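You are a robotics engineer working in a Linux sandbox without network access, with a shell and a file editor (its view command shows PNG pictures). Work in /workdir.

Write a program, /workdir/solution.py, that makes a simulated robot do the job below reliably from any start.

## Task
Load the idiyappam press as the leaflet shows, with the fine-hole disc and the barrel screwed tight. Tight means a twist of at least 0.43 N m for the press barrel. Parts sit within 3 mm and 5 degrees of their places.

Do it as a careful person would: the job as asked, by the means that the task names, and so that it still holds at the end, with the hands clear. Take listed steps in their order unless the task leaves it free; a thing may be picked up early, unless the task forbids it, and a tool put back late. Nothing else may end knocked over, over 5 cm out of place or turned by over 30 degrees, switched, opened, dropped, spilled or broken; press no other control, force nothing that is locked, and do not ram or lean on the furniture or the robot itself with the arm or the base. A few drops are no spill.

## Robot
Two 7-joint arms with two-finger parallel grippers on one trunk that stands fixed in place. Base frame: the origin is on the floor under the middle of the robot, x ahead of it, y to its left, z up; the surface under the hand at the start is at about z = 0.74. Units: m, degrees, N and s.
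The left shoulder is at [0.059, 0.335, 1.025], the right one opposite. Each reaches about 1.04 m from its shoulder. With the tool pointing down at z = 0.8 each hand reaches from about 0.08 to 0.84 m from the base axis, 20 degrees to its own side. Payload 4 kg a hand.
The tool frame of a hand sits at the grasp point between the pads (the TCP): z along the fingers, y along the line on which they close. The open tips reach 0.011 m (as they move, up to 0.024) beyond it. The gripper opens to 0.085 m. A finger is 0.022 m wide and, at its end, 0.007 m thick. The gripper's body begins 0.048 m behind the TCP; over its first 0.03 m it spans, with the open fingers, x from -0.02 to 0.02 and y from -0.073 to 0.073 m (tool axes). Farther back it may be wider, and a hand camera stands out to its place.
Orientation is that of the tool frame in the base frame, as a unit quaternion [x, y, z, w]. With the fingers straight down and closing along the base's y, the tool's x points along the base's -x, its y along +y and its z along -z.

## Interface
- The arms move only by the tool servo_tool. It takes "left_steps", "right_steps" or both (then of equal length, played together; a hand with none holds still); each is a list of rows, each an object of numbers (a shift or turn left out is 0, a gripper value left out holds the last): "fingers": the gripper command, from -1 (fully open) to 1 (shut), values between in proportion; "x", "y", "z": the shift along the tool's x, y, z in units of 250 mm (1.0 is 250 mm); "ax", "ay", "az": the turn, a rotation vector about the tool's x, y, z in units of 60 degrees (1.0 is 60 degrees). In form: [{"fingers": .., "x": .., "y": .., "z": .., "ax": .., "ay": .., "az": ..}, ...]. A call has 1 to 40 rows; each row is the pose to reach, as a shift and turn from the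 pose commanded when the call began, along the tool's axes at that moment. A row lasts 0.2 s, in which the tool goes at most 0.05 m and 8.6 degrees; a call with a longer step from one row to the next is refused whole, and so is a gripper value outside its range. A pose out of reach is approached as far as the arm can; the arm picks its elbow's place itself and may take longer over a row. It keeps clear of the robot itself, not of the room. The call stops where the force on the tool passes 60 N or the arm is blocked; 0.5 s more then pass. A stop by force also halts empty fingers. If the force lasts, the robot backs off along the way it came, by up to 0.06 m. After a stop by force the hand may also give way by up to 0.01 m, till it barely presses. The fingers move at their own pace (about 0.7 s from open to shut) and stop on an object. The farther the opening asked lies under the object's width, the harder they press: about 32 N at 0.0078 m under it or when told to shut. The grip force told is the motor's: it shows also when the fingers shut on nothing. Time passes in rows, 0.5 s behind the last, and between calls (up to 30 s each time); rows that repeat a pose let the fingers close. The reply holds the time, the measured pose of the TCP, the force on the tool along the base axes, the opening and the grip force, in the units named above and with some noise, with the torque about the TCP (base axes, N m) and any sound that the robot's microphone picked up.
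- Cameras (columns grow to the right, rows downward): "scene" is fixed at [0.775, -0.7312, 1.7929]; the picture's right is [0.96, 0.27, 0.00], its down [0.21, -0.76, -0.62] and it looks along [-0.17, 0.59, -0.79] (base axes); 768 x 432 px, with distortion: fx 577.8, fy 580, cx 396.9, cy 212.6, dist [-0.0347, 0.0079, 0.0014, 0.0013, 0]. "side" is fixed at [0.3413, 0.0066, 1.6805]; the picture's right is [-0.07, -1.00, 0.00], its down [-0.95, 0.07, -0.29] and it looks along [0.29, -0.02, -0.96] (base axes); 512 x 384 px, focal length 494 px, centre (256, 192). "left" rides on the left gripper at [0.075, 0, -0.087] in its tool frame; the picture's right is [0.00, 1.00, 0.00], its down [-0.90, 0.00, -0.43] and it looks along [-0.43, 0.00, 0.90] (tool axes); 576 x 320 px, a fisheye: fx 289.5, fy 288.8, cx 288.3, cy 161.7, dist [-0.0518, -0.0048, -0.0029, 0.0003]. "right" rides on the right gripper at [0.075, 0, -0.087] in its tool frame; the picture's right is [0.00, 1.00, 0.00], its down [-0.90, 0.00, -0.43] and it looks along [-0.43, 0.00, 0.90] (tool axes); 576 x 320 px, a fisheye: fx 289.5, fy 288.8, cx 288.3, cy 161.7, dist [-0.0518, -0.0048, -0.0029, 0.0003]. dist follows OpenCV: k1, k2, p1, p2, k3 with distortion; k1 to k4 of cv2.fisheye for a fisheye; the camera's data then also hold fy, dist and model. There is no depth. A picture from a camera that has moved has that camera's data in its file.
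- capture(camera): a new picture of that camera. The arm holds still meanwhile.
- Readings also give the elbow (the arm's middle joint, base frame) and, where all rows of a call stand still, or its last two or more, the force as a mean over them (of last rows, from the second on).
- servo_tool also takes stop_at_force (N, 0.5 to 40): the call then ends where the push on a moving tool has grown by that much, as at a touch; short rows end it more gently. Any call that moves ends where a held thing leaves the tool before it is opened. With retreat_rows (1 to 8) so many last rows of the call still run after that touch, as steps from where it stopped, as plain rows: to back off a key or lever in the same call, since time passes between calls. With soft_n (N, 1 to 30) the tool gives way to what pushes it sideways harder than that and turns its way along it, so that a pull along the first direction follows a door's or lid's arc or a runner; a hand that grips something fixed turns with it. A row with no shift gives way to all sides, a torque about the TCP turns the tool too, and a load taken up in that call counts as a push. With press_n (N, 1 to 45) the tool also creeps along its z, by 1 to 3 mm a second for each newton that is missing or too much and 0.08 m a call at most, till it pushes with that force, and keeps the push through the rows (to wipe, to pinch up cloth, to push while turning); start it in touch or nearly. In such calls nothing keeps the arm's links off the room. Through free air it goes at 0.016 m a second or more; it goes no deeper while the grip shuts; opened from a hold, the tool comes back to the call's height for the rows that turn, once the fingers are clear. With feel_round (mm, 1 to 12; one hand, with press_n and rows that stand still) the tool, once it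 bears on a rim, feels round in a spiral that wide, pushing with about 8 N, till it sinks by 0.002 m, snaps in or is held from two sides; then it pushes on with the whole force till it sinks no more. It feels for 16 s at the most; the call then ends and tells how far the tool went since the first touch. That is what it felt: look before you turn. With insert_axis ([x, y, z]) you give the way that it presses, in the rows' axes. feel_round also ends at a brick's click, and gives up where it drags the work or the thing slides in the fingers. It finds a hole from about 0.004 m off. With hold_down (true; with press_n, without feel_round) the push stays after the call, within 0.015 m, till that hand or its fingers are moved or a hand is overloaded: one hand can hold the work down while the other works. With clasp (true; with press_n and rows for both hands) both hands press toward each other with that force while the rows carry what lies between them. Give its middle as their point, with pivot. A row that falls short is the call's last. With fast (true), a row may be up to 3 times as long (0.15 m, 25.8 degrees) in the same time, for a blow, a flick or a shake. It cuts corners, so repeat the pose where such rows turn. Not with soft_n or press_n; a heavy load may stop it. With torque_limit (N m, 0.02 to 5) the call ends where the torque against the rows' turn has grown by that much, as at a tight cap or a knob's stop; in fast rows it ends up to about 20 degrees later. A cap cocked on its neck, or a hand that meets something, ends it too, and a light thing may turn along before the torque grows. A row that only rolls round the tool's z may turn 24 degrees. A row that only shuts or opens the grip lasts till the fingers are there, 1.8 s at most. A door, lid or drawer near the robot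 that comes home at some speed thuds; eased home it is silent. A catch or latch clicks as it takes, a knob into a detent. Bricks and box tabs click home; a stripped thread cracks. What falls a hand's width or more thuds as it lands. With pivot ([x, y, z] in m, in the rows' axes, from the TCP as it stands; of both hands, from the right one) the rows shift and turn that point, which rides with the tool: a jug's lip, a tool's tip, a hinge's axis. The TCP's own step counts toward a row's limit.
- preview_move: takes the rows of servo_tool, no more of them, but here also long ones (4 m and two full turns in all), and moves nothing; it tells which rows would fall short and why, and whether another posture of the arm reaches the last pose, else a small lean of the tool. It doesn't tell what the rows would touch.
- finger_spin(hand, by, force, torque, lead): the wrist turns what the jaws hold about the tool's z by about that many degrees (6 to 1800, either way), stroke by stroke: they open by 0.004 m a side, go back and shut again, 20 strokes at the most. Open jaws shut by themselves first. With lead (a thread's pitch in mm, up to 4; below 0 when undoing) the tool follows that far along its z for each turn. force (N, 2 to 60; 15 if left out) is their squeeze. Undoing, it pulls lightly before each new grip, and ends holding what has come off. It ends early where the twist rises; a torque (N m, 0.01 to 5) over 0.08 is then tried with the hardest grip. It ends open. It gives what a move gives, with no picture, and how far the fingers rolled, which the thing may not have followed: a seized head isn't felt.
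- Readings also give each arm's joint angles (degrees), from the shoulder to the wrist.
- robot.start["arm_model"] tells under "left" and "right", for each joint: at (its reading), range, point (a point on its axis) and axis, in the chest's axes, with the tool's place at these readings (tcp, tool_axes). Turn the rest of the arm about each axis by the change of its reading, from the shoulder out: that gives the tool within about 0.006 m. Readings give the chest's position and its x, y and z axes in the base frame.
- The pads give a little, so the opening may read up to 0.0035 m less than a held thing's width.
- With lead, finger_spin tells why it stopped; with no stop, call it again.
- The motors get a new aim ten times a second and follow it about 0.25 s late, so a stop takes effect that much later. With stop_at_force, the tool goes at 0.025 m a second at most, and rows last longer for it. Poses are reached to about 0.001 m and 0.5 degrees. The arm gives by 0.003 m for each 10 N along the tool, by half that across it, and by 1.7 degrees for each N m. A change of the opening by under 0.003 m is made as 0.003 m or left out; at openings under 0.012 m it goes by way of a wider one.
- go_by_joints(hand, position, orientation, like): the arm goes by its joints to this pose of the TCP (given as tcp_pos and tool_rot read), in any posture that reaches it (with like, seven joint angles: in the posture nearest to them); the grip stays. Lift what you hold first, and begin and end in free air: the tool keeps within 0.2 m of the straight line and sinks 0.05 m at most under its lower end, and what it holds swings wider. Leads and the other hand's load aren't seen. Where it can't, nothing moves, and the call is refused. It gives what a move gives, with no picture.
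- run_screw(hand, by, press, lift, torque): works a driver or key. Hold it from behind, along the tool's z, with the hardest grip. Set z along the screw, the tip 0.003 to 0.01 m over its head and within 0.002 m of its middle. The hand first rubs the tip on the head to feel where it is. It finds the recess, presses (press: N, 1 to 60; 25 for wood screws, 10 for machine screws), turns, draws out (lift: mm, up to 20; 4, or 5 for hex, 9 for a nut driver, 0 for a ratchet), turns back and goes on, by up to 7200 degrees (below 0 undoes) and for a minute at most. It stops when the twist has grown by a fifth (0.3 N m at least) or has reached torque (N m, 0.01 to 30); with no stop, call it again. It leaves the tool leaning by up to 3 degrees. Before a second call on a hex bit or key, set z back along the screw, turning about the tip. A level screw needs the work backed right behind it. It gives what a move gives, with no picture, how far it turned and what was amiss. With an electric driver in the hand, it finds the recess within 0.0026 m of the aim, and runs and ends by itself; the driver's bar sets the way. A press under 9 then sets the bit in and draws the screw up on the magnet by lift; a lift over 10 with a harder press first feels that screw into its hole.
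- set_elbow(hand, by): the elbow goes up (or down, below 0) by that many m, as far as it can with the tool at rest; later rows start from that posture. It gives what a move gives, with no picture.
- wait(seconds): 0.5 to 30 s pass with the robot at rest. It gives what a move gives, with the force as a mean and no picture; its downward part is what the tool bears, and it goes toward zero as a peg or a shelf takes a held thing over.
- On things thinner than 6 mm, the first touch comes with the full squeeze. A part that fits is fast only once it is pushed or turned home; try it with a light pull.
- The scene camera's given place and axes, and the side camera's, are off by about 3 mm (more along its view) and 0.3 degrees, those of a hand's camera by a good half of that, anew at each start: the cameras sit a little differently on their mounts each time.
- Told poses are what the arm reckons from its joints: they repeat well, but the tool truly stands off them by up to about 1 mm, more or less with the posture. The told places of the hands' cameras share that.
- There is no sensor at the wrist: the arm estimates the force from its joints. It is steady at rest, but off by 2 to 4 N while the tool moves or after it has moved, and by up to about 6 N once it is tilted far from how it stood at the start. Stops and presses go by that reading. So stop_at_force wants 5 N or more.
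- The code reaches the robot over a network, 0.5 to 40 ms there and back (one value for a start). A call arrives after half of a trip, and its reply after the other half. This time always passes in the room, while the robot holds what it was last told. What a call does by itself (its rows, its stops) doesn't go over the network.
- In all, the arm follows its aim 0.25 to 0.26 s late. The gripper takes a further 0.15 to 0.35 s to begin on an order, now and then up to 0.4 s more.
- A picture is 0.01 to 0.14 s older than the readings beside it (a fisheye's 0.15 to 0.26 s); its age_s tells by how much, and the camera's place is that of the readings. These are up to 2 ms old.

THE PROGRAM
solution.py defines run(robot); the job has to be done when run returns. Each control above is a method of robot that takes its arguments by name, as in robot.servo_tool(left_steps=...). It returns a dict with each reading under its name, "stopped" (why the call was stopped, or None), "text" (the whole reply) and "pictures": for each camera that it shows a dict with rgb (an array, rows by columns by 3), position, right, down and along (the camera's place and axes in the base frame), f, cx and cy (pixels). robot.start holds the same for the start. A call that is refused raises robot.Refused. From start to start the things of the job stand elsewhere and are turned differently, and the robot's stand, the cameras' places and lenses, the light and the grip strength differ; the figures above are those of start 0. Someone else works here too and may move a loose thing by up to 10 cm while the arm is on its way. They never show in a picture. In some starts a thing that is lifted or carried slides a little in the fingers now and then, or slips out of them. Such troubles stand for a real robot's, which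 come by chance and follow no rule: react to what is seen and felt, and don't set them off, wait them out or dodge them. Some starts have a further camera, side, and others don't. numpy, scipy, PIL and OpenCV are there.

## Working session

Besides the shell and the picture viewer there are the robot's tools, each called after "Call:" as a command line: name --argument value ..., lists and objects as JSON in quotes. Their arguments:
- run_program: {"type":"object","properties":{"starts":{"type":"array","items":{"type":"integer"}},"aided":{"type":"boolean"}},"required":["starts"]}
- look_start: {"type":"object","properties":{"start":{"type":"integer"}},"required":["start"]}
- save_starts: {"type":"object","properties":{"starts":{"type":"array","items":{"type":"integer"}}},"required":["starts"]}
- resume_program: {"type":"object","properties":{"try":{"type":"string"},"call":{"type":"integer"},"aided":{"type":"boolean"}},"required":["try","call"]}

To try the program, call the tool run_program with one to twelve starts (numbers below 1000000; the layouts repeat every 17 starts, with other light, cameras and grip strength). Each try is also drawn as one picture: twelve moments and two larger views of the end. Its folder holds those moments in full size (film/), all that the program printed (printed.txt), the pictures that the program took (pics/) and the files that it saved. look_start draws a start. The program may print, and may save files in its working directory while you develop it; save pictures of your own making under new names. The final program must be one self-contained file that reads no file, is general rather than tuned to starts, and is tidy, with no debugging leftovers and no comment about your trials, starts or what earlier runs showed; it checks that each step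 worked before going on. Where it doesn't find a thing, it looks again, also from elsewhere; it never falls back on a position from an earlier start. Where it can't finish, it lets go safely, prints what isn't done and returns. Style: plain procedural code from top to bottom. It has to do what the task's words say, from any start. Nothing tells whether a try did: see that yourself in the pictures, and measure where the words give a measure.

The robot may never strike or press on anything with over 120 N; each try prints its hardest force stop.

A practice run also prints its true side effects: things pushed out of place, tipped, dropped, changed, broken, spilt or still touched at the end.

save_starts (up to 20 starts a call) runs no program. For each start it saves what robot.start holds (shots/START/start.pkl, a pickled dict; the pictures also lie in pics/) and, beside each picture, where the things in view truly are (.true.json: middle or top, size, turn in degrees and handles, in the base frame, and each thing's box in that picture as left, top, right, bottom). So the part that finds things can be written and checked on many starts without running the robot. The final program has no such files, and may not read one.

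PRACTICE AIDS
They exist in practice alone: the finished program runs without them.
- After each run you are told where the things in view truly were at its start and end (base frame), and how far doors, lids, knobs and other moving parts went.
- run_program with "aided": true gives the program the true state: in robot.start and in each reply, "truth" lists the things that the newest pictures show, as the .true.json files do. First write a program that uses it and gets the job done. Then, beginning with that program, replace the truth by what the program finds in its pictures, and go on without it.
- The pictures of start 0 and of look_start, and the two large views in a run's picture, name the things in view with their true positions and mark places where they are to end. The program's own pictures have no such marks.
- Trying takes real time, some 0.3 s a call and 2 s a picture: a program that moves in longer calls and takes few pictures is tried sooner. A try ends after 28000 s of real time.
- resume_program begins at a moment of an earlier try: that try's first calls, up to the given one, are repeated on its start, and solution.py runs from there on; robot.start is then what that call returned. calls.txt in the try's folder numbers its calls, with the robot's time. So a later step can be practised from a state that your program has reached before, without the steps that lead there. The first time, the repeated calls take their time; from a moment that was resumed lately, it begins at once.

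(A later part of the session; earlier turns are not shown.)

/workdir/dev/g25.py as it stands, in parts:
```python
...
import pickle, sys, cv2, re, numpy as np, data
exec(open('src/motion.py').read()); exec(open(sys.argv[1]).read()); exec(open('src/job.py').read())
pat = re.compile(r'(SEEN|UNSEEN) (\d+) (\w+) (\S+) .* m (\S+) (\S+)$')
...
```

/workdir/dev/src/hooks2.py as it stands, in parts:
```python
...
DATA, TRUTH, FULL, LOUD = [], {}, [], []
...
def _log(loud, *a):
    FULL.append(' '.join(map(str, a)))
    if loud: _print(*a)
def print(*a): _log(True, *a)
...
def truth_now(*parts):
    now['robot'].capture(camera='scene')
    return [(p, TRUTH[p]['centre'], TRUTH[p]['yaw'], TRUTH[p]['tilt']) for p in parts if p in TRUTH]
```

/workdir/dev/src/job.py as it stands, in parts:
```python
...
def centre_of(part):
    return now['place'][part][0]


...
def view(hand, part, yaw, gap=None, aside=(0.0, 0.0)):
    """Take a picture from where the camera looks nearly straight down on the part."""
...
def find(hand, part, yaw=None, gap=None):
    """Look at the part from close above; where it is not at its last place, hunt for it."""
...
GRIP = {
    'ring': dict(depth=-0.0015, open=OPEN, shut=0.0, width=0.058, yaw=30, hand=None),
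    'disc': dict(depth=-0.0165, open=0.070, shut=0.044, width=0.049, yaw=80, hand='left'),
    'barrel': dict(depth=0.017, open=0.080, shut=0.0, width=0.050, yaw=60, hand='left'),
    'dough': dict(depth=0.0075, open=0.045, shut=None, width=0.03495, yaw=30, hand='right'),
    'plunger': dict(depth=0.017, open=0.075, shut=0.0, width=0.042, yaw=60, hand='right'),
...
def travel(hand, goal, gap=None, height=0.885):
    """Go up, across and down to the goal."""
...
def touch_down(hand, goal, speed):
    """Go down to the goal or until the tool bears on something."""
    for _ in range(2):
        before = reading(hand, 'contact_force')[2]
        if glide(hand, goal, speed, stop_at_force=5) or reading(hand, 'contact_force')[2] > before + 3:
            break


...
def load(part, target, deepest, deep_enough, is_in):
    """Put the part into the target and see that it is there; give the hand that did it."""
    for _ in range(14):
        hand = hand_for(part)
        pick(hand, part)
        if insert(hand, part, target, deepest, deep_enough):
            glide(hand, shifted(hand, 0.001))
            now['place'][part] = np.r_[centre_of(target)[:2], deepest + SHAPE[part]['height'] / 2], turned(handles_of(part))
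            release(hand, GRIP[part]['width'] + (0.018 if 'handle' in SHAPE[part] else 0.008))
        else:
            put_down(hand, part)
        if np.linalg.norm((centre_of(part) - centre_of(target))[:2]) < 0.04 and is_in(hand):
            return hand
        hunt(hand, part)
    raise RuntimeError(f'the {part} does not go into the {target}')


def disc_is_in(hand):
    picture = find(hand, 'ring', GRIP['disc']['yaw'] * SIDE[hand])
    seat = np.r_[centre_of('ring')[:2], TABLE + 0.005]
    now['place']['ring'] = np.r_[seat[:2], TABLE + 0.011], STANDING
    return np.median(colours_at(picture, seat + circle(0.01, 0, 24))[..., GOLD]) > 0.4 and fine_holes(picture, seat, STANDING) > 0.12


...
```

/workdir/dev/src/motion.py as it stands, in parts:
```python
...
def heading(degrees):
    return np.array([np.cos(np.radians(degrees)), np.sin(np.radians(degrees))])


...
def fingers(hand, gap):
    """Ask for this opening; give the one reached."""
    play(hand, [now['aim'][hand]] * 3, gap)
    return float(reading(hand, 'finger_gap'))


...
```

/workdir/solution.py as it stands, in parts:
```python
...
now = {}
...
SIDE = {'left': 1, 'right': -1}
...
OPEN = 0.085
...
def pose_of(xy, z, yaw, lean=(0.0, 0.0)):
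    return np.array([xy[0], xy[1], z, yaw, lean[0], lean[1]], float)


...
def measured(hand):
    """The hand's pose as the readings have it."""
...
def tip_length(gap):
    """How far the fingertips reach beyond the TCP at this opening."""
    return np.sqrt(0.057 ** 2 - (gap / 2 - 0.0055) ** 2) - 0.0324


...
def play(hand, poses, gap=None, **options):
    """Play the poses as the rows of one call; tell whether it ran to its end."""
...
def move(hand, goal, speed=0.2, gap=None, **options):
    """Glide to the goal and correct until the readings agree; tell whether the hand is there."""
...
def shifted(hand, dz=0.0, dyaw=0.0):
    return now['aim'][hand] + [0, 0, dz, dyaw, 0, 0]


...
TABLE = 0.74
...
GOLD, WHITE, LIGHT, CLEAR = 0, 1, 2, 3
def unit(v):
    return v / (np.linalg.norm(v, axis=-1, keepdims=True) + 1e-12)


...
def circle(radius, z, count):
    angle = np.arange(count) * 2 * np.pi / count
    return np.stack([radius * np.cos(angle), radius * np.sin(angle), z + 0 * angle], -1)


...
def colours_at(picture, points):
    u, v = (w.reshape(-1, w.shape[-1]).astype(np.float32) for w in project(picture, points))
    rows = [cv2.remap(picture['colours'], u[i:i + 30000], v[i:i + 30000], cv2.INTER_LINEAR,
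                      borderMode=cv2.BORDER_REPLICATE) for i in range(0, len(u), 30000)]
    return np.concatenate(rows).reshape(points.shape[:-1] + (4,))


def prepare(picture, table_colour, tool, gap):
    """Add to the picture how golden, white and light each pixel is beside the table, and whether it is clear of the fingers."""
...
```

View /tmp/m.png

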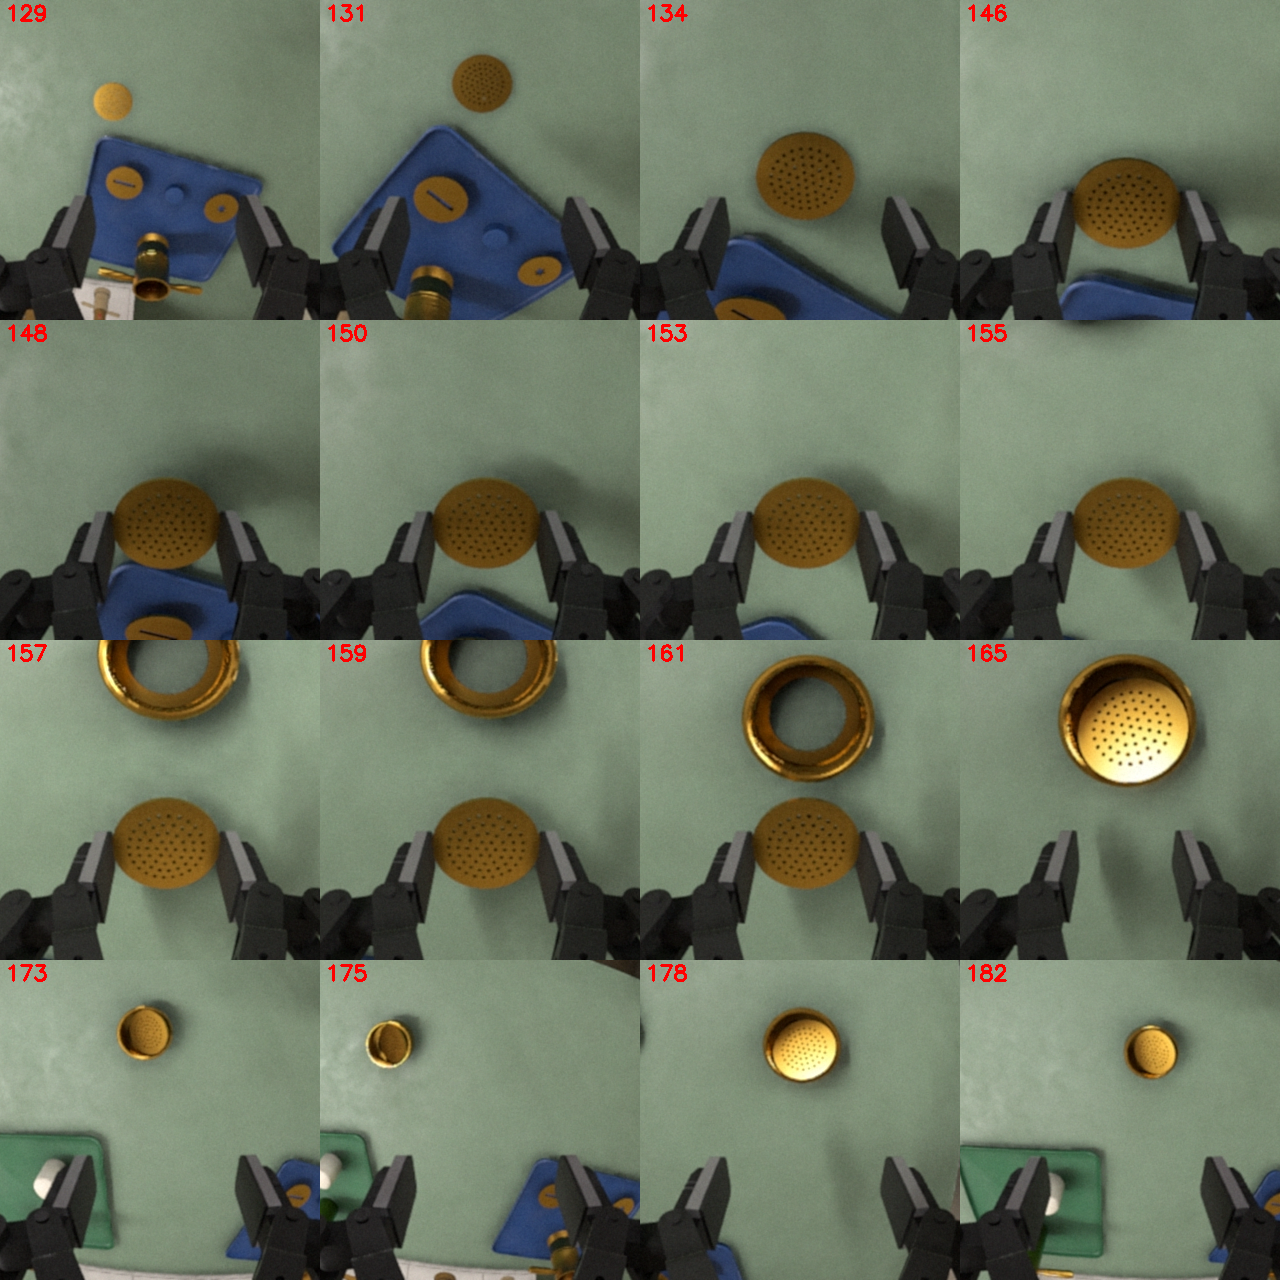

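```bash
cd /workdir; cat dev/src/hooks2.py; cat dev/build.sh; ls runs | grep -c . ; grep -h -o "STOP[^|]\{0,70\}" runs/0[456]*/full.txt | sed 's/[0-9.-]\+/N/g' | sort | uniq -c | sort -rn | head
```

```text
# ---------------------------------------------------------------- development hooks
import pickle, sys, traceback
np.set_printoptions(suppress=True, linewidth=250, precision=4)
DATA, TRUTH, FULL, LOUD = [], {}, [], []
NAMES = {'press ring': 'ring', 'fine-hole disc': 'disc', 'press barrel': 'barrel', 'dough roll': 'dough', 'press plunger': 'plunger'}
_play, _look, _run, _print = play, look, run, print
def _log(loud, *a):
    FULL.append(' '.join(map(str, a)))
    if loud: _print(*a)
def print(*a): _log(True, *a)
def _truth(r):
    out = {NAMES.get(t['name'], t['name']): t for t in r.get('truth') or []}
    TRUTH.update(out); return out
def _stack(n=2):
    f = sys._getframe(n); out = []
    while f and f.f_code.co_name not in ('job', 'run'):
        if f.f_code.co_name not in ('glide', 'move', '<genexpr>', 'g'): out.append(f.f_code.co_name)
        f = f.f_back
    return '<'.join(out[:4])
def play(hand, poses, gap=None, **options):
    ok = _play(hand, poses, gap, **options)
    r = now['reply']; _truth(r); m = measured(hand)
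    snd = [l for l in r['text'].split('\n') if l and not l.startswith(('clock', 'left_', 'right_', 'chest', 'left joints', 'right joints', 'stopped', 'hardest press', 'stops so far'))]
    if snd or (r['stopped'] and 'as was asked' not in r['stopped']):
        LOUD.append(1)
        if len(LOUD) < 7: _print('!%.0f' % r['clock'], hand[0], _stack(), (r['stopped'] or '')[:70], str(snd)[:90])
    _log(False, '  %6.1f' % r['clock'], hand[0].upper(), _stack(), poses[-1][:3], np.round(poses[-1][3:], 1), 'err', np.round((m - poses[-1])[:3] * 1000, 1), np.round((m - poses[-1])[3:], 1),
          'gap', r[hand + '_finger_gap'], r[hand + '_grip_force'], 'F', r[hand + '_contact_force'], 'Mz', r[hand + '_moment'][2], 'E', np.round(r[hand + '_elbow'], 2), np.round(r[hand + '_joint angles']).astype(int), options or '', ('STOP ' + r['stopped'][:110]) if r['stopped'] else '', snd or '')
    return ok
class _Robot:
    def __init__(self, robot): self.robot = robot; self.calls = 0
    def __getattr__(self, name):
        a = getattr(self.robot, name)
        if not callable(a) or name == 'Refused': return a
        def g(**kw):
            r = a(**kw); self.calls += 1; self.last = _truth(r); return r
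        return g
def look(hand):
    pic = _look(hand)
    d = {k: v for k, v in pic.items() if k not in ('rgb', 'colours')}
    d['png'] = cv2.imencode('.png', np.ascontiguousarray(pic['rgb'][:, :, ::-1]))[1]
    d.update(truth=now['robot'].last, all_truth=dict(TRUTH), hand=hand, tag=_stack(), pose=measured(hand), gap=float(reading(hand, 'finger_gap')), clock=now['reply']['clock'],
             T=now['table colour'][hand], mount=now['mount'][hand], grip=now.get('grip'), call=now['robot'].calls, state=pickle.dumps({k: v for k, v in now.items() if k not in ('robot', 'reply', 'pictures')}))
    DATA.append(d); _log(False, 'PIC', len(DATA) - 1, 'call', now['robot'].calls, d['tag'])
    return pic
def _err(part, centre, axes, hand=None):
    t = TRUTH.get('barrel' if part == 'press' else part)
    tilt = np.degrees(np.arccos(min(1, axes[2, 2])))
    if not t: return '%s yaw %.1f tilt %.1f' % (centre, bearing(axes[:2, 0]), tilt)
    h = SHAPE[part]['height'] / 2
    return '%s err %s foot err %s yaw err %.1f tilt %.1f/%s' % (centre, np.round((centre - t['centre']) * 1000, 1), np.round((centre - axes[:, 2] * h - t['centre'])[:2] * 1000, 1), nearest(bearing(axes[:2, 0]) - t['yaw'], 0, 180) * ('handle' in SHAPE[part]), tilt, t['tilt'])
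_still_held, _recognise, _lower, _calibrate, _let_go = still_held, recognise, lower, calibrate, let_go_of_barrel
def still_held(hand, part):
    ok = _still_held(hand, part)
    if now['held']:
        c, a = now['place'][part]
        _log(not ok, 'HELD', len(DATA) - 1, part, ok, _err(part, c, a), 'm %.2f' % match(now['pictures'], part, c, a), 'off', np.round(now['held'][0] * 1000, 1))
    else:
        _log(True, 'LOST', len(DATA) - 1, part, 'gap', reading(hand, 'finger_gap'), {k: TRUTH.get(part, {}).get(k) for k in ('centre', 'tilt')})
    return ok
def recognise(pictures, part, reach, *a, **k):
    ok = _recognise(pictures, part, reach, *a, **k)
    c, ax = now['place'][part]
    _log(False, 'SEEN' if ok else 'UNSEEN', len(DATA) - 1, part, reach, _err(part, c, ax), 'm %.2f' % match(pictures, part, c, ax), _stack())
    return ok
def lower(hand, part, *a, **k):
    z = _lower(hand, part, *a, **k); _log(False, 'LOWERED', part, round(z, 4)); return z
def calibrate(hand, *a):
    _calibrate(hand, *a); _log(False, 'CALIBRATE', hand, now['mount'][hand] * 1000, _err('ring', *now['place']['ring']))
_tighten = tighten
def tighten(*a):
    t = _tighten(*a); _log(True, 'TWIST', np.round(t, 2)); return t
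_stands_in, _dough_is_in, _turn_tight = stands_in, dough_is_in, turn_tight
def stands_in(hand, part, target, z):
    ok = _stands_in(hand, part, target, z); _log(not ok, 'STANDS', part, ok, _err(part, *now['place'][part])); return ok
def dough_is_in(hand):
    ok = _dough_is_in(hand); _log(not ok, 'DOUGHIN', len(DATA) - 1, ok); return ok
def _loud(f):
    def g(*a, **k):
        _log(True, '%6.1f' % now['reply']['clock'], 'call', now['robot'].calls, f.__name__, *[x for x in a if isinstance(x, str)], 'from', _stack())
        return f(*a, **k)
    return g
hunt, put_down = _loud(hunt), _loud(put_down)
for _n in ('stand_up', 'pinch_up_disc'):
    if _n in globals(): globals()[_n] = _loud(globals()[_n])
def run(robot):
    _truth(robot.start)
    try:
        (globals().get('experiment') or _run)(_Robot(robot))
    except Exception as e:
        _log(True, traceback.format_exc()[-900:])
    _log(True, 'END %.0f s, %d calls, %d pictures' % (now['reply']['clock'], now['robot'].calls, len(DATA)))
    open('full.txt', 'w').write('\n'.join(FULL) + '\n')
    pickle.dump(DATA, open('data.pkl', 'wb'))

def resume_state(robot, hands):
    now.update(robot=robot, reply=robot.start, place={}, spares=[], plain=[], misses=0, held=None, mount={hand: np.zeros(3) for hand in SIDE})
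    now['table colour'] = {}
    for hand, yaw in hands.items():
        now['aim'][hand] = pose_of((0, 0), 0, yaw)
        now['aim'][hand] = measured(hand)
def resume(robot, run, pic):
    now.update(pickle.loads(pickle.load(open('/workdir/runs/%s/data.pkl' % run, 'rb'))[pic]['state']))
    now.update(robot=robot, reply=robot.start, pictures=[])
def truth_now(*parts):
    now['robot'].capture(camera='scene')
    return [(p, TRUTH[p]['centre'], TRUTH[p]['yaw'], TRUTH[p]['tilt']) for p in parts if p in TRUTH]
#!/bin/bash
cd /workdir/dev/src; cat motion.py vision.py job.py hooks2.py $@ > /workdir/solution.py; python -m pyflakes /workdir/solution.py 2>/dev/null | head; python -c "exec(open('/workdir/solution.py').read())"
279
    379 STOP stopped in row N (left hand): the force on the tool changed by as muc
    321 STOP stopped in row N (left hand): the force on the tool changed by as mu
    115 STOP stopped in row N (right hand): the force on the tool changed by as m
     84 STOP stopped in row N (right hand): the force on the tool changed by as mu
     39 STOP stopped in row N (left hand): the held thing left the tool; the comma
     12 STOP stopped in row N (right hand): the held thing left the tool; the comm
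     12 STOP stopped in row N (left hand): the arm was blocked (upper arm on somet
      8 STOP stopped in row N (right hand): the arm was blocked (forearm on someth
      6 STOP stopped in row N (left hand): the arm was blocked; the commanded pose
      2 STOP stopped in row N (left hand): the arm was blocked (hand on something 
```

```bash
cd /workdir; ls runs/063_*/full.txt | head -2; f=$(ls runs/063_*/full.txt | head -1); sed -n 1,60p $f | cut -c1-200
```

```text
runs/063_start1017/full.txt
runs/063_start1018/full.txt
     4.8 L survey [0.5  0.12 1.  ] [0. 0. 0.] err [-0.5  0.1 -0.3] [0. 0. 0.] gap 0.0852 0.1 F [-0.5, 0.1, 0.3] Mz 0.11 E [0.29 0.34 1.38] [ -2  34 -48  80  25  77 134]   
PIC 0 call 4 survey
     6.0 R survey [ 0.5  -0.12  1.  ] [0. 0. 0.] err [-0.5  0.6  0.3] [0.  0.1 0.2] gap 0.0852 0.1 F [1.1, -1.1, 0.2] Mz -0.11 E [ 0.29 -0.35  1.38] [ -2  34 -48  80  25  77 134]   
PIC 1 call 6 survey
     7.8 L survey [0.63 0.22 1.04] [0. 0. 0.] err [-0.3  0.4 -0.2] [ 0.  -0.1 -0.1] gap 0.0852 0.0 F [1.6, 0.4, 0.3] Mz 0.06 E [0.35 0.37 1.32] [ -6  45 -44  50  29  94 154]   
PIC 2 call 8 survey
     9.7 R survey [ 0.63 -0.22  1.04] [0. 0. 0.] err [-0.2  0.1  0. ] [0.  0.  0.3] gap 0.0852 0.0 F [0.9, 0.3, 0.4] Mz -0.17 E [ 0.35 -0.37  1.33] [ -6  45 -44  50  29  94 154]   
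PIC 3 call 10 survey
SEEN 3 plunger 0.45 [ 0.7576 -0.1197  0.7935] err [ 1.6  0.3 -1.5] foot err [1.6 0.3] yaw err 0.3 tilt 0.0/0 m 0.88 survey
SEEN 3 barrel 0.45 [0.7513 0.3127 0.7926] err [2.3 0.7 1.6] foot err [2.3 0.7] yaw err -0.5 tilt 0.0/0 m 0.79 survey
SEEN 3 dough 0.45 [ 0.6509 -0.0961  0.7707] err [ 0.9 -0.1  0.7] foot err [ 0.9 -0.1] yaw err 0.0 tilt 0.0/0 m 0.95 survey
SEEN 3 ring 0.45 [0.6955 0.0862 0.7496] err [ 1.5 -0.8 -1.4] foot err [ 1.5 -0.8] yaw err -0.0 tilt 0.0/0 m 0.98 survey
SEEN 3 disc 0.45 [0.6457 0.3248 0.76  ] err [ 0.7 -1.2  3. ] foot err [ 0.7 -1.2] yaw err -0.0 tilt 0.0/0 m 1.00 survey
    22.9 R travel<make_way<hand_for<set_ring [ 0.42 -0.32  0.98] [-30.   0.   0.] err [-0.4  0.3 -0.7] [-0.   0.3  0.3] gap 0.0852 0.1 F [1.8, 0.9, 0.7] Mz -0.12 E [ 0.14 -0.33  1.44] [  5  11   4 107
    27.2 L travel<view<find<pick [0.7244 0.1042 0.885 ] [30.   0.5 -0.2] err [-0.6  0.8  0.3] [-0.1  0.   0.2] gap 0.0852 0.0 F [0.4, 0.9, 1.0] Mz -0.08 E [0.42 0.21 1.2 ] [ 19  66   3  25  -2  89 132
PIC 4 call 15 view<find<pick<set_ring
SEEN 4 ring 0.015 [0.6959 0.0862 0.7509] err [ 1.9 -0.8 -0.1] foot err [ 1.9 -0.8] yaw err -0.0 tilt 0.0/0 m 1.00 find<pick<set_ring
    28.2 L travel<pick<set_ring [0.6959 0.0862 0.885 ] [30.  0.  0.] err [-1.   0.3  0. ] [ 0.  -0.   0.1] gap 0.0852 0.0 F [-0.4, 0.8, 0.4] Mz 0.05 E [0.4  0.2  1.23] [ 22  61   4  35  -4  84 130]   
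    29.6 L travel<pick<set_ring [0.6959 0.0862 0.7949] [30.  0.  0.] err [-0.2  0.2 -0.3] [ 0.  -0.1  0.2] gap 0.0852 0.0 F [0.1, 1.3, 0.6] Mz 0.02 E [0.42 0.19 1.2 ] [ 22  65   4  43  -3  72 130]   
PIC 5 call 18 pick<set_ring
SEEN 5 ring 0.008 [0.6954 0.0862 0.7494] err [ 1.4 -0.8 -1.6] foot err [ 1.4 -0.8] yaw err -0.0 tilt 0.0/0 m 0.99 pick<set_ring
    30.6 L pick<set_ring [0.6954 0.0862 0.7904] [30.  0.  0.] err [-0.6  0.1 -0. ] [ 0.  -0.   0.1] gap 0.0852 0.1 F [-0.3, 1.3, 0.0] Mz 0.2 E [0.42 0.19 1.2 ] [ 22  65   4  43  -3  72 130]   
    32.5 L close_on<pick<set_ring [0.6954 0.0862 0.7619] [30.  0.  0.] err [-0.4  0.3 -0.2] [ 0.  -0.   0.1] gap 0.0852 0.1 F [-0.3, 0.4, 0.2] Mz 0.1 E [0.42 0.19 1.19] [ 22  67   3  44  -3  69 130] {
    34.7 L fingers<close_on<pick<set_ring [0.6954 0.0862 0.7619] [30.  0.  0.] err [-0.4  0.4  0.1] [ 0.  -0.   0.1] gap 0.0588 43.0 F [-0.6, 0.5, 0.2] Mz 0.08 E [0.42 0.19 1.19] [ 22  67   3  44  -3 
PIC 6 call 22 still_held<still_held<take_hold<pick
HELD 6 ring True [0.6953 0.0856 0.7511] err [ 1.3 -0.4  0.1] foot err [ 1.4 -0.4] yaw err -0.0 tilt 0.5/0 m 0.97 off [ 0.2 -1.1 10.9]
    36.2 L shift_held<carry<set_ring [0.695  0.0866 0.7859] [30.  0.  0.] err [-0.8  0.5  0. ] [ 0.  -0.   0.1] gap 0.0588 43.4 F [0.7, 0.0, -2.3] Mz 0.01 E [0.42 0.19 1.2 ] [ 22  65   3  44  -3  71 1
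PIC 7 call 24 still_held<still_held<shift_held<carry
HELD 7 ring True [0.6949 0.086  0.7748] err [ 0.9 -1.  -0.2] foot err [ 1.  -0.9] yaw err -0.0 tilt 0.8/0 m 0.98 off [-0.  -1.3 11.1]
    37.6 L shift_held<carry<set_ring [0.6536 0.0729 0.7861] [30.  -0.7 -0.2] err [0.2 0.7 0.1] [ 0.1  0.1 -0.1] gap 0.0588 43.4 F [-0.4, -0.1, -1.8] Mz 0.06 E [0.4  0.18 1.23] [ 25  60   4  55  -5  65
PIC 8 call 26 still_held<still_held<shift_held<carry
HELD 8 ring True [0.6542 0.0725 0.7753] err [ 1.2 -0.5  0.3] foot err [ 1.2 -0.5] yaw err -0.0 tilt 0.0/1 m 0.98 off [ 0.1 -1.2 10.9]
    39.0 L shift_held<carry<set_ring [0.6129 0.0585 0.7859] [30.  -0.7 -0.3] err [-0.5  0.3 -0.1] [ 0.1  0.  -0. ] gap 0.0588 43.3 F [0.0, 0.7, -0.1] Mz 0.06 E [0.37 0.17 1.26] [ 28  56   4  65  -4  5
PIC 9 call 28 still_held<still_held<shift_held<carry
HELD 9 ring True [0.6127 0.0575 0.7747] err [ 0.7 -0.5 -0.3] foot err [ 0.8 -0.5] yaw err -0.0 tilt 0.1/1 m 0.98 off [ 0.2 -1.3 11.1]
    40.5 L shift_held<carry<set_ring [0.5722 0.0443 0.7861] [30.  -0.7 -0.2] err [-0.7  0.8 -0.1] [ 0.1  0.1 -0.1] gap 0.0588 43.5 F [0.3, 0.5, -1.9] Mz 0.06 E [0.35 0.17 1.28] [ 30  52   3  74  -4  5
PIC 10 call 30 still_held<still_held<shift_held<carry
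HELD 10 ring True [0.572  0.044  0.7749] err [ 1.  -1.  -0.1] foot err [ 1.1 -1. ] yaw err -0.0 tilt 0.1/1 m 0.98 off [-0.  -1.3 11.1]
    41.9 L shift_held<carry<set_ring [0.5312 0.0298 0.7861] [30.  -0.8 -0.3] err [-1.   0.6  0.1] [ 0.1  0.1 -0. ] gap 0.0588 43.1 F [0.7, 1.3, -1.3] Mz 0.08 E [0.33 0.16 1.3 ] [ 34  49   3  81  -4  5
PIC 11 call 32 still_held<still_held<shift_held<carry
HELD 11 ring True [0.5306 0.0294 0.7753] err [ 1.6 -0.6  0.3] foot err [ 1.7 -0.6] yaw err -0.0 tilt 0.1/1 m 0.98 off [-0.  -1.1 10.9]
    43.4 L shift_held<carry<set_ring [0.4904 0.0154 0.7859] [30.  -0.8 -0.3] err [ 0.1  0.6 -0.1] [ 0.1  0.1 -0. ] gap 0.0588 43.7 F [-1.4, 0.4, -1.2] Mz 0.1 E [0.31 0.15 1.31] [ 38  47   4  87  -4  4
PIC 12 call 34 still_held<still_held<shift_held<carry
HELD 12 ring True [0.4908 0.0148 0.7748] err [ 0.8 -1.2 -0.2] foot err [ 0.8 -1.2] yaw err -0.0 tilt 0.1/1 m 0.98 off [ 0.2 -1.2 11. ]
    44.8 L shift_held<carry<set_ring [0.4497 0.0012 0.786 ] [30.  -0.7 -0.2] err [0.2 1.4 1.1] [ 0.1  0.1 -0.1] gap 0.0588 43.5 F [0.5, 1.2, -0.6] Mz 0.12 E [0.28 0.14 1.32] [ 42  44   3  92  -4  44 1
    45.8 L shift_held<carry<set_ring [0.4497 0.0012 0.786 ] [30.  -0.7 -0.2] err [-0.6 -0.9 -1.1] [ 0.1  0.1 -0.1] gap 0.0588 42.9 F [-0.2, 1.3, -0.5] Mz 0.09 E [0.28 0.14 1.32] [ 42  45   3  92  -4  
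PIC 13 call 37 still_held<still_held<shift_held<carry
HELD 13 ring True [ 0.4496 -0.0008  0.774 ] err [ 0.6 -0.8  0. ] foot err [ 0.6 -0.9] yaw err -0.0 tilt 0.1/1 m 0.98 off [ 0.  -1.2 10.9]
    49.4 L touch_down<lower<lower<set_ring [0.4495 0.0011 0.7589] [30.  -0.7 -0.2] err [-0.5 -1.3  3.1] [ 0.1  0.1 -0.1] gap 0.0588 43.7 F [-0.5, 2.0, 1.1] Mz 0.15 E [0.29 0.13 1.31] [ 42  47   3  93 
    50.6 L touch_down<lower<lower<set_ring [0.4495 0.0011 0.7589] [30.  -0.7 -0.2] err [-0.5 -1.2  3.1] [ 0.1  0.1 -0.1] gap 0.0588 43.5 F [-0.3, 1.8, 0.6] Mz 0.16 E [0.3  0.13 1.31] [ 42  47   3  93 
LOWERED ring 0.7401
    52.2 L fingers<release<set_ring [ 0.449  -0.0001  0.762 ] [30.1 -0.6 -0.3] err [0. 0. 0.] [0. 0. 0.] gap 0.0852 0.1 F [-0.3, 1.6, 0.4] Mz 0.16 E [0.3  0.13 1.31] [ 42  47   3  93  -4  41 113]   
    53.7 L release<set_ring [ 0.449  -0.0001  0.807 ] [30.1 -0.6 -0.3] err [0.1 0.1 0.6] [0. 0. 0.] gap 0.0852 0.1 F [0.7, 0.7, -0.5] Mz 0.03 E [0.28 0.15 1.34] [ 41  42   2  91  -3  47 113]   
    54.9 L travel<view<find<set_ring [ 0.449  -0.0001  0.885 ] [30.1  0.   0. ] err [0.8 0.2 0.6] [-0.1  0.   0. ] gap 0.0852 0.2 F [-0.6, 1.1, 0.1] Mz 0.02 E [0.24 0.17 1.37] [ 42  36   4  87  -3  57
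    55.8 L travel<view<find<set_ring [0.4803 0.0176 0.885 ] [30.1  0.   0. ] err [-0.1  0.6 -0.1] [ 0.  -0.   0.1] gap 0.0852 0.0 F [-0.2, 1.3, 1.5] Mz 0.09 E [0.26 0.18 1.36] [ 38  37   4  84  -2  59
PIC 14 call 44 view<find<set_ring
SEEN 14 ring 0.015 [ 0.4496 -0.0005  0.749 ] err [ 1.6 -0.5 -2. ] foot err [ 1.6 -0.5] yaw err -0.0 tilt 0.0/0 m 1.00 find<set_ring
    58.4 L travel<make_way<calibrate<calibrate [0.42 0.32 0.98] [30.  0.  0.] err [-0.1  0.4  0.6] [ 0.1  0.  -0.1] gap 0.0852 0.1 F [0.9, 1.7, 0.1] Mz 0.14 E [0.14 0.32 1.44] [  8  11   8 107  -2  62
    60.8 R travel<view<find<calibrate [ 0.42 -0.32  0.98] [-150.    0.    0.] err [ 0.2  0.  -0.7] [0.1 0.2 0.3] gap 0.0852 0.0 F [-0.3, 0.7, -0.4] Mz -0.05 E [ 0.18 -0.14  1.38] [ 61  32  90 109 -34 
    63.5 R travel<view<find<calibrate [0.4193 0.017  0.885 ] [-210.    0.    0.] err [-0.7  0.9  0.9] [0.1 0.4 0.2] gap 0.0852 0.1 F [0.2, 1.0, 1.5] Mz -0.12 E [0.1  0.05 1.19] [ 85  66  92  92 -66  9
```

```bash
cd /workdir; for f in runs/04[7-9]*/full.txt runs/05*/full.txt runs/06*/full.txt; do grep -H "held thing left" $f | awk -v n=$(dirname $f | cut -d/ -f2) '{print n, $2, $3, $4}'; grep -A0 "^LOST" $f | cut -c1-110 | sed 's/^/      /'; done | head -90; ls -d runs/04[7-9]* runs/05* runs/06* | wc -l
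```

```text
047_start104 39.4 L shift_held<carry<set_ring
      LOST 8 ring gap 0.02 {'centre': [0.575, 0.044, 0.751], 'tilt': 0}
047_start122 36.4 R shift_held<carry<set_ring
      LOST 7 ring gap 0.0476 {'centre': [0.652, -0.071, 0.751], 'tilt': 0}
      LOST 52 barrel gap 0.0489 {'centre': [0.49, 0.03, 0.809], 'tilt': 5}
050_start138 106.0 L shift_held<carry<bring_over<insert
      LOST 26 disc gap 0.0445 {'centre': [0.566, 0.242, 0.757], 'tilt': 0}
050_start145 36.5 L shift_held<carry<set_ring
      LOST 7 ring gap 0.0324 {'centre': [0.651, 0.047, 0.751], 'tilt': 0}
051_start149 197.6 L shift_held<carry<put_down<load
      LOST 54 barrel gap 0.0 {'centre': [0.714, 0.2, 0.795], 'tilt': 9}
051_start152 43.8 L shift_held<carry<set_ring
      LOST 9 ring gap 0.0414 {'centre': [0.475, 0.005, 0.751], 'tilt': 0}
051_start154 37.9 R shift_held<carry<set_ring
      LOST 7 ring gap 0.0418 {'centre': [0.597, -0.042, 0.751], 'tilt': 0}
      --
      LOST 12 ring gap 0.0518 {'centre': [0.599, -0.04, 0.751], 'tilt': 0}
052_start154 46.4 R shift_held<carry<set_ring
052_start154 125.9 L shift_held<carry<bring_over<insert
052_start154 197.0 L shift_held<carry<put_down<pick
      LOST 12 ring gap 0.041 {'centre': [0.491, 0.014, 0.751], 'tilt': 0}
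      --
      LOST 35 disc gap 0.0436 {'centre': [0.516, 0.21, 0.755], 'tilt': 7}
      --
      LOST 51 disc gap 0.0436 {'centre': [0.45, 0.22, 0.741], 'tilt': 0}
      LOST 65 dough gap 0.0347 {'centre': [0.584, -0.224, 0.77], 'tilt': 0}
052_start165 102.3 L shift_held<carry<bring_over<insert
      LOST 29 disc gap 0.0443 {'centre': [0.508, 0.155, 0.741], 'tilt': 0}
054_start170 116.9 L shift_held<carry<bring_over<insert
054_start170 149.6 L shift_held<carry<bring_over<insert
054_start170 181.5 L shift_held<carry<bring_over<insert
      LOST 33 disc gap 0.0439 {'centre': [0.477, 0.115, 0.741], 'tilt': 0}
      --
      LOST 39 disc gap 0.0445 {'centre': [0.477, 0.116, 0.741], 'tilt': 0}
      --
      LOST 45 disc gap 0.0439 {'centre': [0.477, 0.11, 0.741], 'tilt': 0}
054_start176 106.6 L shift_held<carry<bring_over<insert
054_start176 173.9 L shift_held<carry<bring_over<insert
054_start176 205.7 L shift_held<carry<bring_over<insert
054_start176 317.1 L shift_held<carry<bring_over<insert
      LOST 31 disc gap 0.0421 {'centre': [0.575, 0.217, 0.748], 'tilt': 15}
      --
      LOST 45 disc gap 0.0421 {'centre': [0.553, 0.243, 0.741], 'tilt': 0}
      --
      LOST 51 disc gap 0.0348 {'centre': [0.553, 0.244, 0.741], 'tilt': 0}
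      --
      LOST 56 disc gap 0.0483 {'centre': [0.553, 0.243, 0.741], 'tilt': 0}
      --
      LOST 74 disc gap 0.0416 {'centre': [0.483, 0.123, 0.741], 'tilt': 0}
055_start183 174.1 L shift_held<carry<put_down<load
      LOST 49 barrel gap 0.0387 {'centre': [0.706, 0.197, 0.791], 'tilt': 0}
055_start184 37.9 L shift_held<carry<set_ring
055_start184 56.5 L shift_held<carry<set_ring
      LOST 8 ring gap 0.0476 {'centre': [0.653, 0.073, 0.751], 'tilt': 0}
      --
      LOST 14 ring gap 0.0408 {'centre': [0.602, 0.055, 0.751], 'tilt': 0}
055_start188 470.4 R shift_held<carry<put_down<load
      LOST 81 plunger gap 0.0312 {'centre': [0.63, -0.206, 0.795], 'tilt': 0}
056_start1002 56.0 L shift_held<carry<set_ring
      LOST 13 ring gap 0.0209 {'centre': [0.558, 0.001, 0.751], 'tilt': 0}
056_start1004 45.0 R shift_held<carry<set_ring
      LOST 8 ring gap 0.0435 {'centre': [0.564, -0.028, 0.751], 'tilt': 0}
056_start183 49.5 R shift_held<carry<set_ring
      LOST 11 ring gap 0.0348 {'centre': [0.69, -0.058, 0.751], 'tilt': 0}
056_start194 123.0 L shift_held<carry<bring_over<insert
056_start194 266.3 L shift_held<carry<bring_over<insert
056_start194 295.4 L shift_held<carry<bring_over<insert
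      LOST 32 disc gap 0.0437 {'centre': [0.521, 0.192, 0.755], 'tilt': 7}
      --
      LOST 62 disc gap 0.0437 {'centre': [0.45, 0.197, 0.741], 'tilt': 0}
      --
      LOST 68 disc gap 0.0443 {'centre': [0.451, 0.198, 0.741], 'tilt': 0}
056_start195 123.5 L shift_held<carry<bring_over<insert
      LOST 34 disc gap 0.0444 {'centre': [0.536, 0.129, 0.752], 'tilt': 17}
056_start199 166.9 L shift_held<carry<bring_over<insert
056_start199 341.2 L shift_held<bring_over<insert<load
056_start199 384.7 L travel<hunt<bring_over<insert
056_start199 472.6 L travel<hunt<bring_over<insert
056_start199 499.6 L shift_held<carry<bring_over<insert
056_start199 599.2 L travel<hunt<bring_over<insert
      LOST 42 disc gap 0.0423 {'centre': [0.567, 0.182, 0.755], 'tilt': 7}
      --
      LOST 85 disc gap 0.0417 {'centre': [0.331, 0.109, 0.744], 'tilt': 3}
      --
      LOST 104 disc gap 0.0423 {'centre': [0.444, 0.058, 0.741], 'tilt': 0}
      --
      LOST 125 disc gap 0.0447 {'centre': [0.465, 0.032, 0.741], 'tilt': 0}
      --
      LOST 131 disc gap 0.0444 {'centre': [0.464, 0.032, 0.741], 'tilt': 0}
      --
145
```

```bash
cd /workdir/dev; cp src/job.py src/job_064.py; cp /workdir/solution.py /workdir/dev/final_064.py
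python - <<'E'
s=open('src/job.py').read()
old=s[s.index("def disc_is_in(hand):"):s.index("    picture = find(hand, 'ring', GRIP['disc']['yaw'] * SIDE[hand])")]
new='''def overhang(picture):
    """The offset from the ring's middle of a disc that juts out over its rim."""
    grid = np.array([circle(radius, TABLE + 0.022, 72) for radius in np.arange(0.033, 0.075, 0.002)])
    values = colours_at(picture, grid + np.r_[centre_of('ring')[:2], 0])
    gold = (values[..., GOLD] > 0.4) & (values[..., CLEAR] > 0.5)
    if gold[0].sum() < 5:
        return np.zeros(2)
    points = grid[np.cumprod(gold, 0) > 0][:, :2]
    way = unit(points.mean(0))
    return way * (np.max(points @ way) - 0.023)


def settle_disc(hand):
    """Feel whether the disc lies flat; where it rests on the ring's rim, draw it into the ring or clear of it."""
    ring, yaw, tip = centre_of('ring')[:2], GRIP['disc']['yaw'] * SIDE[hand], tip_length(0.0)
    for _ in range(5):
        offset = overhang(view(hand, 'ring', yaw, OPEN))
        travel(hand, pose_of(ring + offset, TABLE + 0.04 + tip, yaw), 0.0)
        touch_down(hand, pose_of(ring + offset, TABLE + 0.005 + tip, yaw), 0.012)
        flat = measured(hand)[2] - tip < TABLE + 0.009
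        if not flat:
            start = now['aim'][hand]
            goal = ring + 0.064 * unit(offset) * (np.linalg.norm(offset) > 0.026)
            path = np.vstack([np.linspace(start[:2], goal, 16), goal + circle(0.005, 0, 12)[:, :2], goal])
            play(hand, [pose_of(xy, start[2], yaw) for xy in path], press_n=8)
            now['aim'][hand] = measured(hand)
        move(hand, shifted(hand, 0.04), 0.06)
        if flat:
            return
    raise RuntimeError('the disc does not lie flat')


def disc_is_in(hand):
    settle_disc(hand)
'''
s=s.replace(old,new)
s=s.replace("picture = find(hand, 'ring', GRIP['disc']['yaw'] * SIDE[hand])","picture = find(hand, 'ring', GRIP['disc']['yaw'] * SIDE[hand], OPEN)")
s=s.replace("centre_of(target))[:2]) < 0.04 and is_in(hand)","centre_of(target))[:2]) < 0.07 and is_in(hand)")
open('src/job.py','w').write(s)
E
cat > /tmp/t1.py <<'E'
import glob,pickle,sys
src=''.join(open('/workdir/dev/src/%s.py'%n).read() for n in ('motion','vision','job'))
exec(src)
for f in sorted(glob.glob('/workdir/runs/05[4-8]*/data.pkl')+glob.glob('/workdir/runs/063*/data.pkl')):
    D=pickle.load(open(f,'rb'))
    for i,d in enumerate(D):
        if 'disc_is_in' in d['tag'] and 'hunt' not in d['tag']:
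            now.update(pickle.loads(d['state']))
            p=dict(d); p['rgb']=cv2.imdecode(d['png'],1)[:,:,::-1]
            prepare(p,d['T'],d['pose'],d['gap'])
            c=np.r_[centre_of('ring')[:2],0]
            g=[colours_at(p,circle(r,TABLE+0.022,72)+c)[...,GOLD] for r in (0.031,0.033,0.035)]
            print(f.split('/')[3][4:],overhang(p).round(3),[round(float(np.sort(x)[-5]),2) for x in g], end=' | ')
E
python /tmp/t1.py | fold -w 220
```

```text
start170 [0. 0.] [0.17, 0.05, 0.05] | start171 [0. 0.] [0.1, 0.08, 0.06] | start172 [0. 0.] [0.08, 0.05, 0.04] | start173 [0. 0.] [0.11, 0.07, 0.05] | start174 [0. 0.] [0.18, 0.05, 0.04] | start175 [0. 0.] [0.09, 0.01, 0
.02] | start176 [0. 0.] [0.18, 0.09, 0.08] | start177 [0. 0.] [0.07, 0.03, 0.02] | start178 [0. 0.] [0.13, 0.07, 0.06] | start179 [0. 0.] [0.1, 0.06, 0.05] | start180 [0. 0.] [0.09, 0.02, 0.02] | start181 [0. 0.] [0.1, 0
.02, 0.03] | start182 [0. 0.] [0.15, 0.03, 0.04] | start183 [0. 0.] [0.05, 0.03, 0.03] | start184 [0. 0.] [0.21, 0.08, 0.07] | start185 [0. 0.] [0.06, 0.06, 0.05] | start186 [0. 0.] [0.07, 0.05, 0.03] | start187 [0. 0.] 
[0.16, 0.03, 0.03] | start188 [0. 0.] [0.15, 0.03, 0.03] | start189 [0. 0.] [0.04, 0.02, 0.02] | start190 [0. 0.] [0.09, 0.05, 0.05] | start191 [0. 0.] [0.22, 0.08, 0.07] | start192 [0. 0.] [0.17, 0.08, 0.07] | start193 
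[0. 0.] [0.06, 0.04, 0.04] | start1000 [0. 0.] [0.1, 0.09, 0.06] | start1001 [0. 0.] [0.05, 0.03, 0.03] | start1002 [0. 0.] [0.1, 0.04, 0.03] | start1003 [0. 0.] [0.13, 0.02, 0.03] | start1004 [0. 0.] [0.22, 0.06, 0.05] 
| start194 [0. 0.] [0.04, 0.02, 0.02] | start195 [0. 0.] [0.09, 0.07, 0.06] | start196 [0. 0.] [0.13, 0.06, 0.05] | start197 [0. 0.] [0.13, 0.07, 0.07] | start198 [0. 0.] [0.07, 0.03, 0.04] | start199 [0. 0.] [0.48, 0.28
, 0.78] | start199 [0. 0.] [0.13, 0.05, 0.05] | start1005 [0. 0.] [0.11, 0.06, 0.05] | start1006 [0. 0.] [0.11, 0.08, 0.07] | start1007 [0. 0.] [0.06, 0.06, 0.04] | start1008 [0. 0.] [0.08, 0.07, 0.06] | start1009 [0. 0.
] [0.09, 0.08, 0.06] | start1010 [0. 0.] [0.08, 0.01, 0.01] | start1011 [0. 0.] [0.1, 0.06, 0.04] | start1012 [0. 0.] [0.09, 0.06, 0.05] | start1013 [0. 0.] [0.06, 0.03, 0.04] | start1014 [0. 0.] [0.06, 0.06, 0.05] | sta
rt183 [0. 0.] [0.09, 0.03, 0.03] | start199 [0. 0.] [0.19, 0.05, 0.04] | start1015 [0. 0.] [0.1, 0.08, 0.06] | start1016 [0. 0.] [0.11, 0.07, 0.05] | start1017 [0. 0.] [0.09, 0.06, 0.05] | start1018 [0. 0.] [0.11, 0.09, 
0.07] | start1019 [0. 0.] [0.12, 0.02, 0.03] | start1020 [0. 0.] [0.04, 0.02, 0.02] | start1021 [0. 0.] [0.05, 0.03, 0.02] | start1022 [0. 0.] [0.09, 0.04, 0.03] | start1023 [0. 0.] [0.09, 0.08, 0.07] | start1024 [0. 0.]
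 [0.26, 0.1, 0.09] | start1025 [0. 0.] [0.08, 0.01, 0.02] | start1026 [0. 0.] [0.11, 0.07, 0.06] | start1017 [0. 0.] [0.08, 0.07, 0.05] | start1018 [0. 0.] [0.09, 0.08, 0.06] | start1027 [0. 0.] [0.03, 0.02, 0.02] | star
t1028 [0. 0.] [0.04, 0.02, 0.02] | start1029 [0. 0.] [0.09, 0.08, 0.06] | start1030 [0. 0.] [0.15, 0.04, 0.04] | start1031 [0. 0.] [0.05, 0.01, 0.01] | start1032 [0. 0.] [0.04, 0.01, 0.02] | start1033 [0. 0.] [0.06, 0.05
, 0.04] | start1034 [0. 0.] [0.09, 0.07, 0.06] | start1035 [0. 0.] [0.18, 0.09, 0.07] | start1036 [0. 0.] [0.06, 0.01, 0.01] | 
```

```bash
cd /workdir/dev; cat > src/exp_drop.py <<'E'

import os
RNG = np.random.default_rng(int.from_bytes(os.urandom(4), 'little'))
PLAN = {'disc': [RNG.uniform(0.027, 0.042), RNG.choice([RNG.uniform(0.002, 0.008), RNG.uniform(0.008, 0.027)])], 'barrel': [RNG.uniform(0.002, 0.035)]}
LAST = 5
_move = move
def move(hand, goal, speed=0.2, gap=None, **options):
    f = sys._getframe(1)
    if f.f_code.co_name == 'bring_over' and PLAN.get(f.f_locals['part']):
        part = f.f_locals['part']; d = PLAN[part].pop(0)
        way = heading(f.f_locals['yaw'])
        _move(hand, goal + np.r_[d * way, 0, 0, 0, 0], speed)
        fingers(hand, GRIP[part]['width'] + 0.006)
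        fingers(hand, GRIP[part]['width'] + 0.006)
        _log(True, 'DROPPED', part, 'at %.0f mm' % (d * 1000), truth_now(part, 'ring'))
        return False
    return _move(hand, goal, speed, gap, **options)
_overhang = overhang
def overhang(picture):
    o = _overhang(picture); _log(True, 'OVERHANG', len(DATA) - 1, np.round(o * 1000), [(TRUTH[p]['centre'], TRUTH[p]['tilt']) for p in ('disc', 'ring')]); return o
STEPS = STEPS[:LAST]
E
./build.sh exp_drop.py
```

```text
(no output)
```

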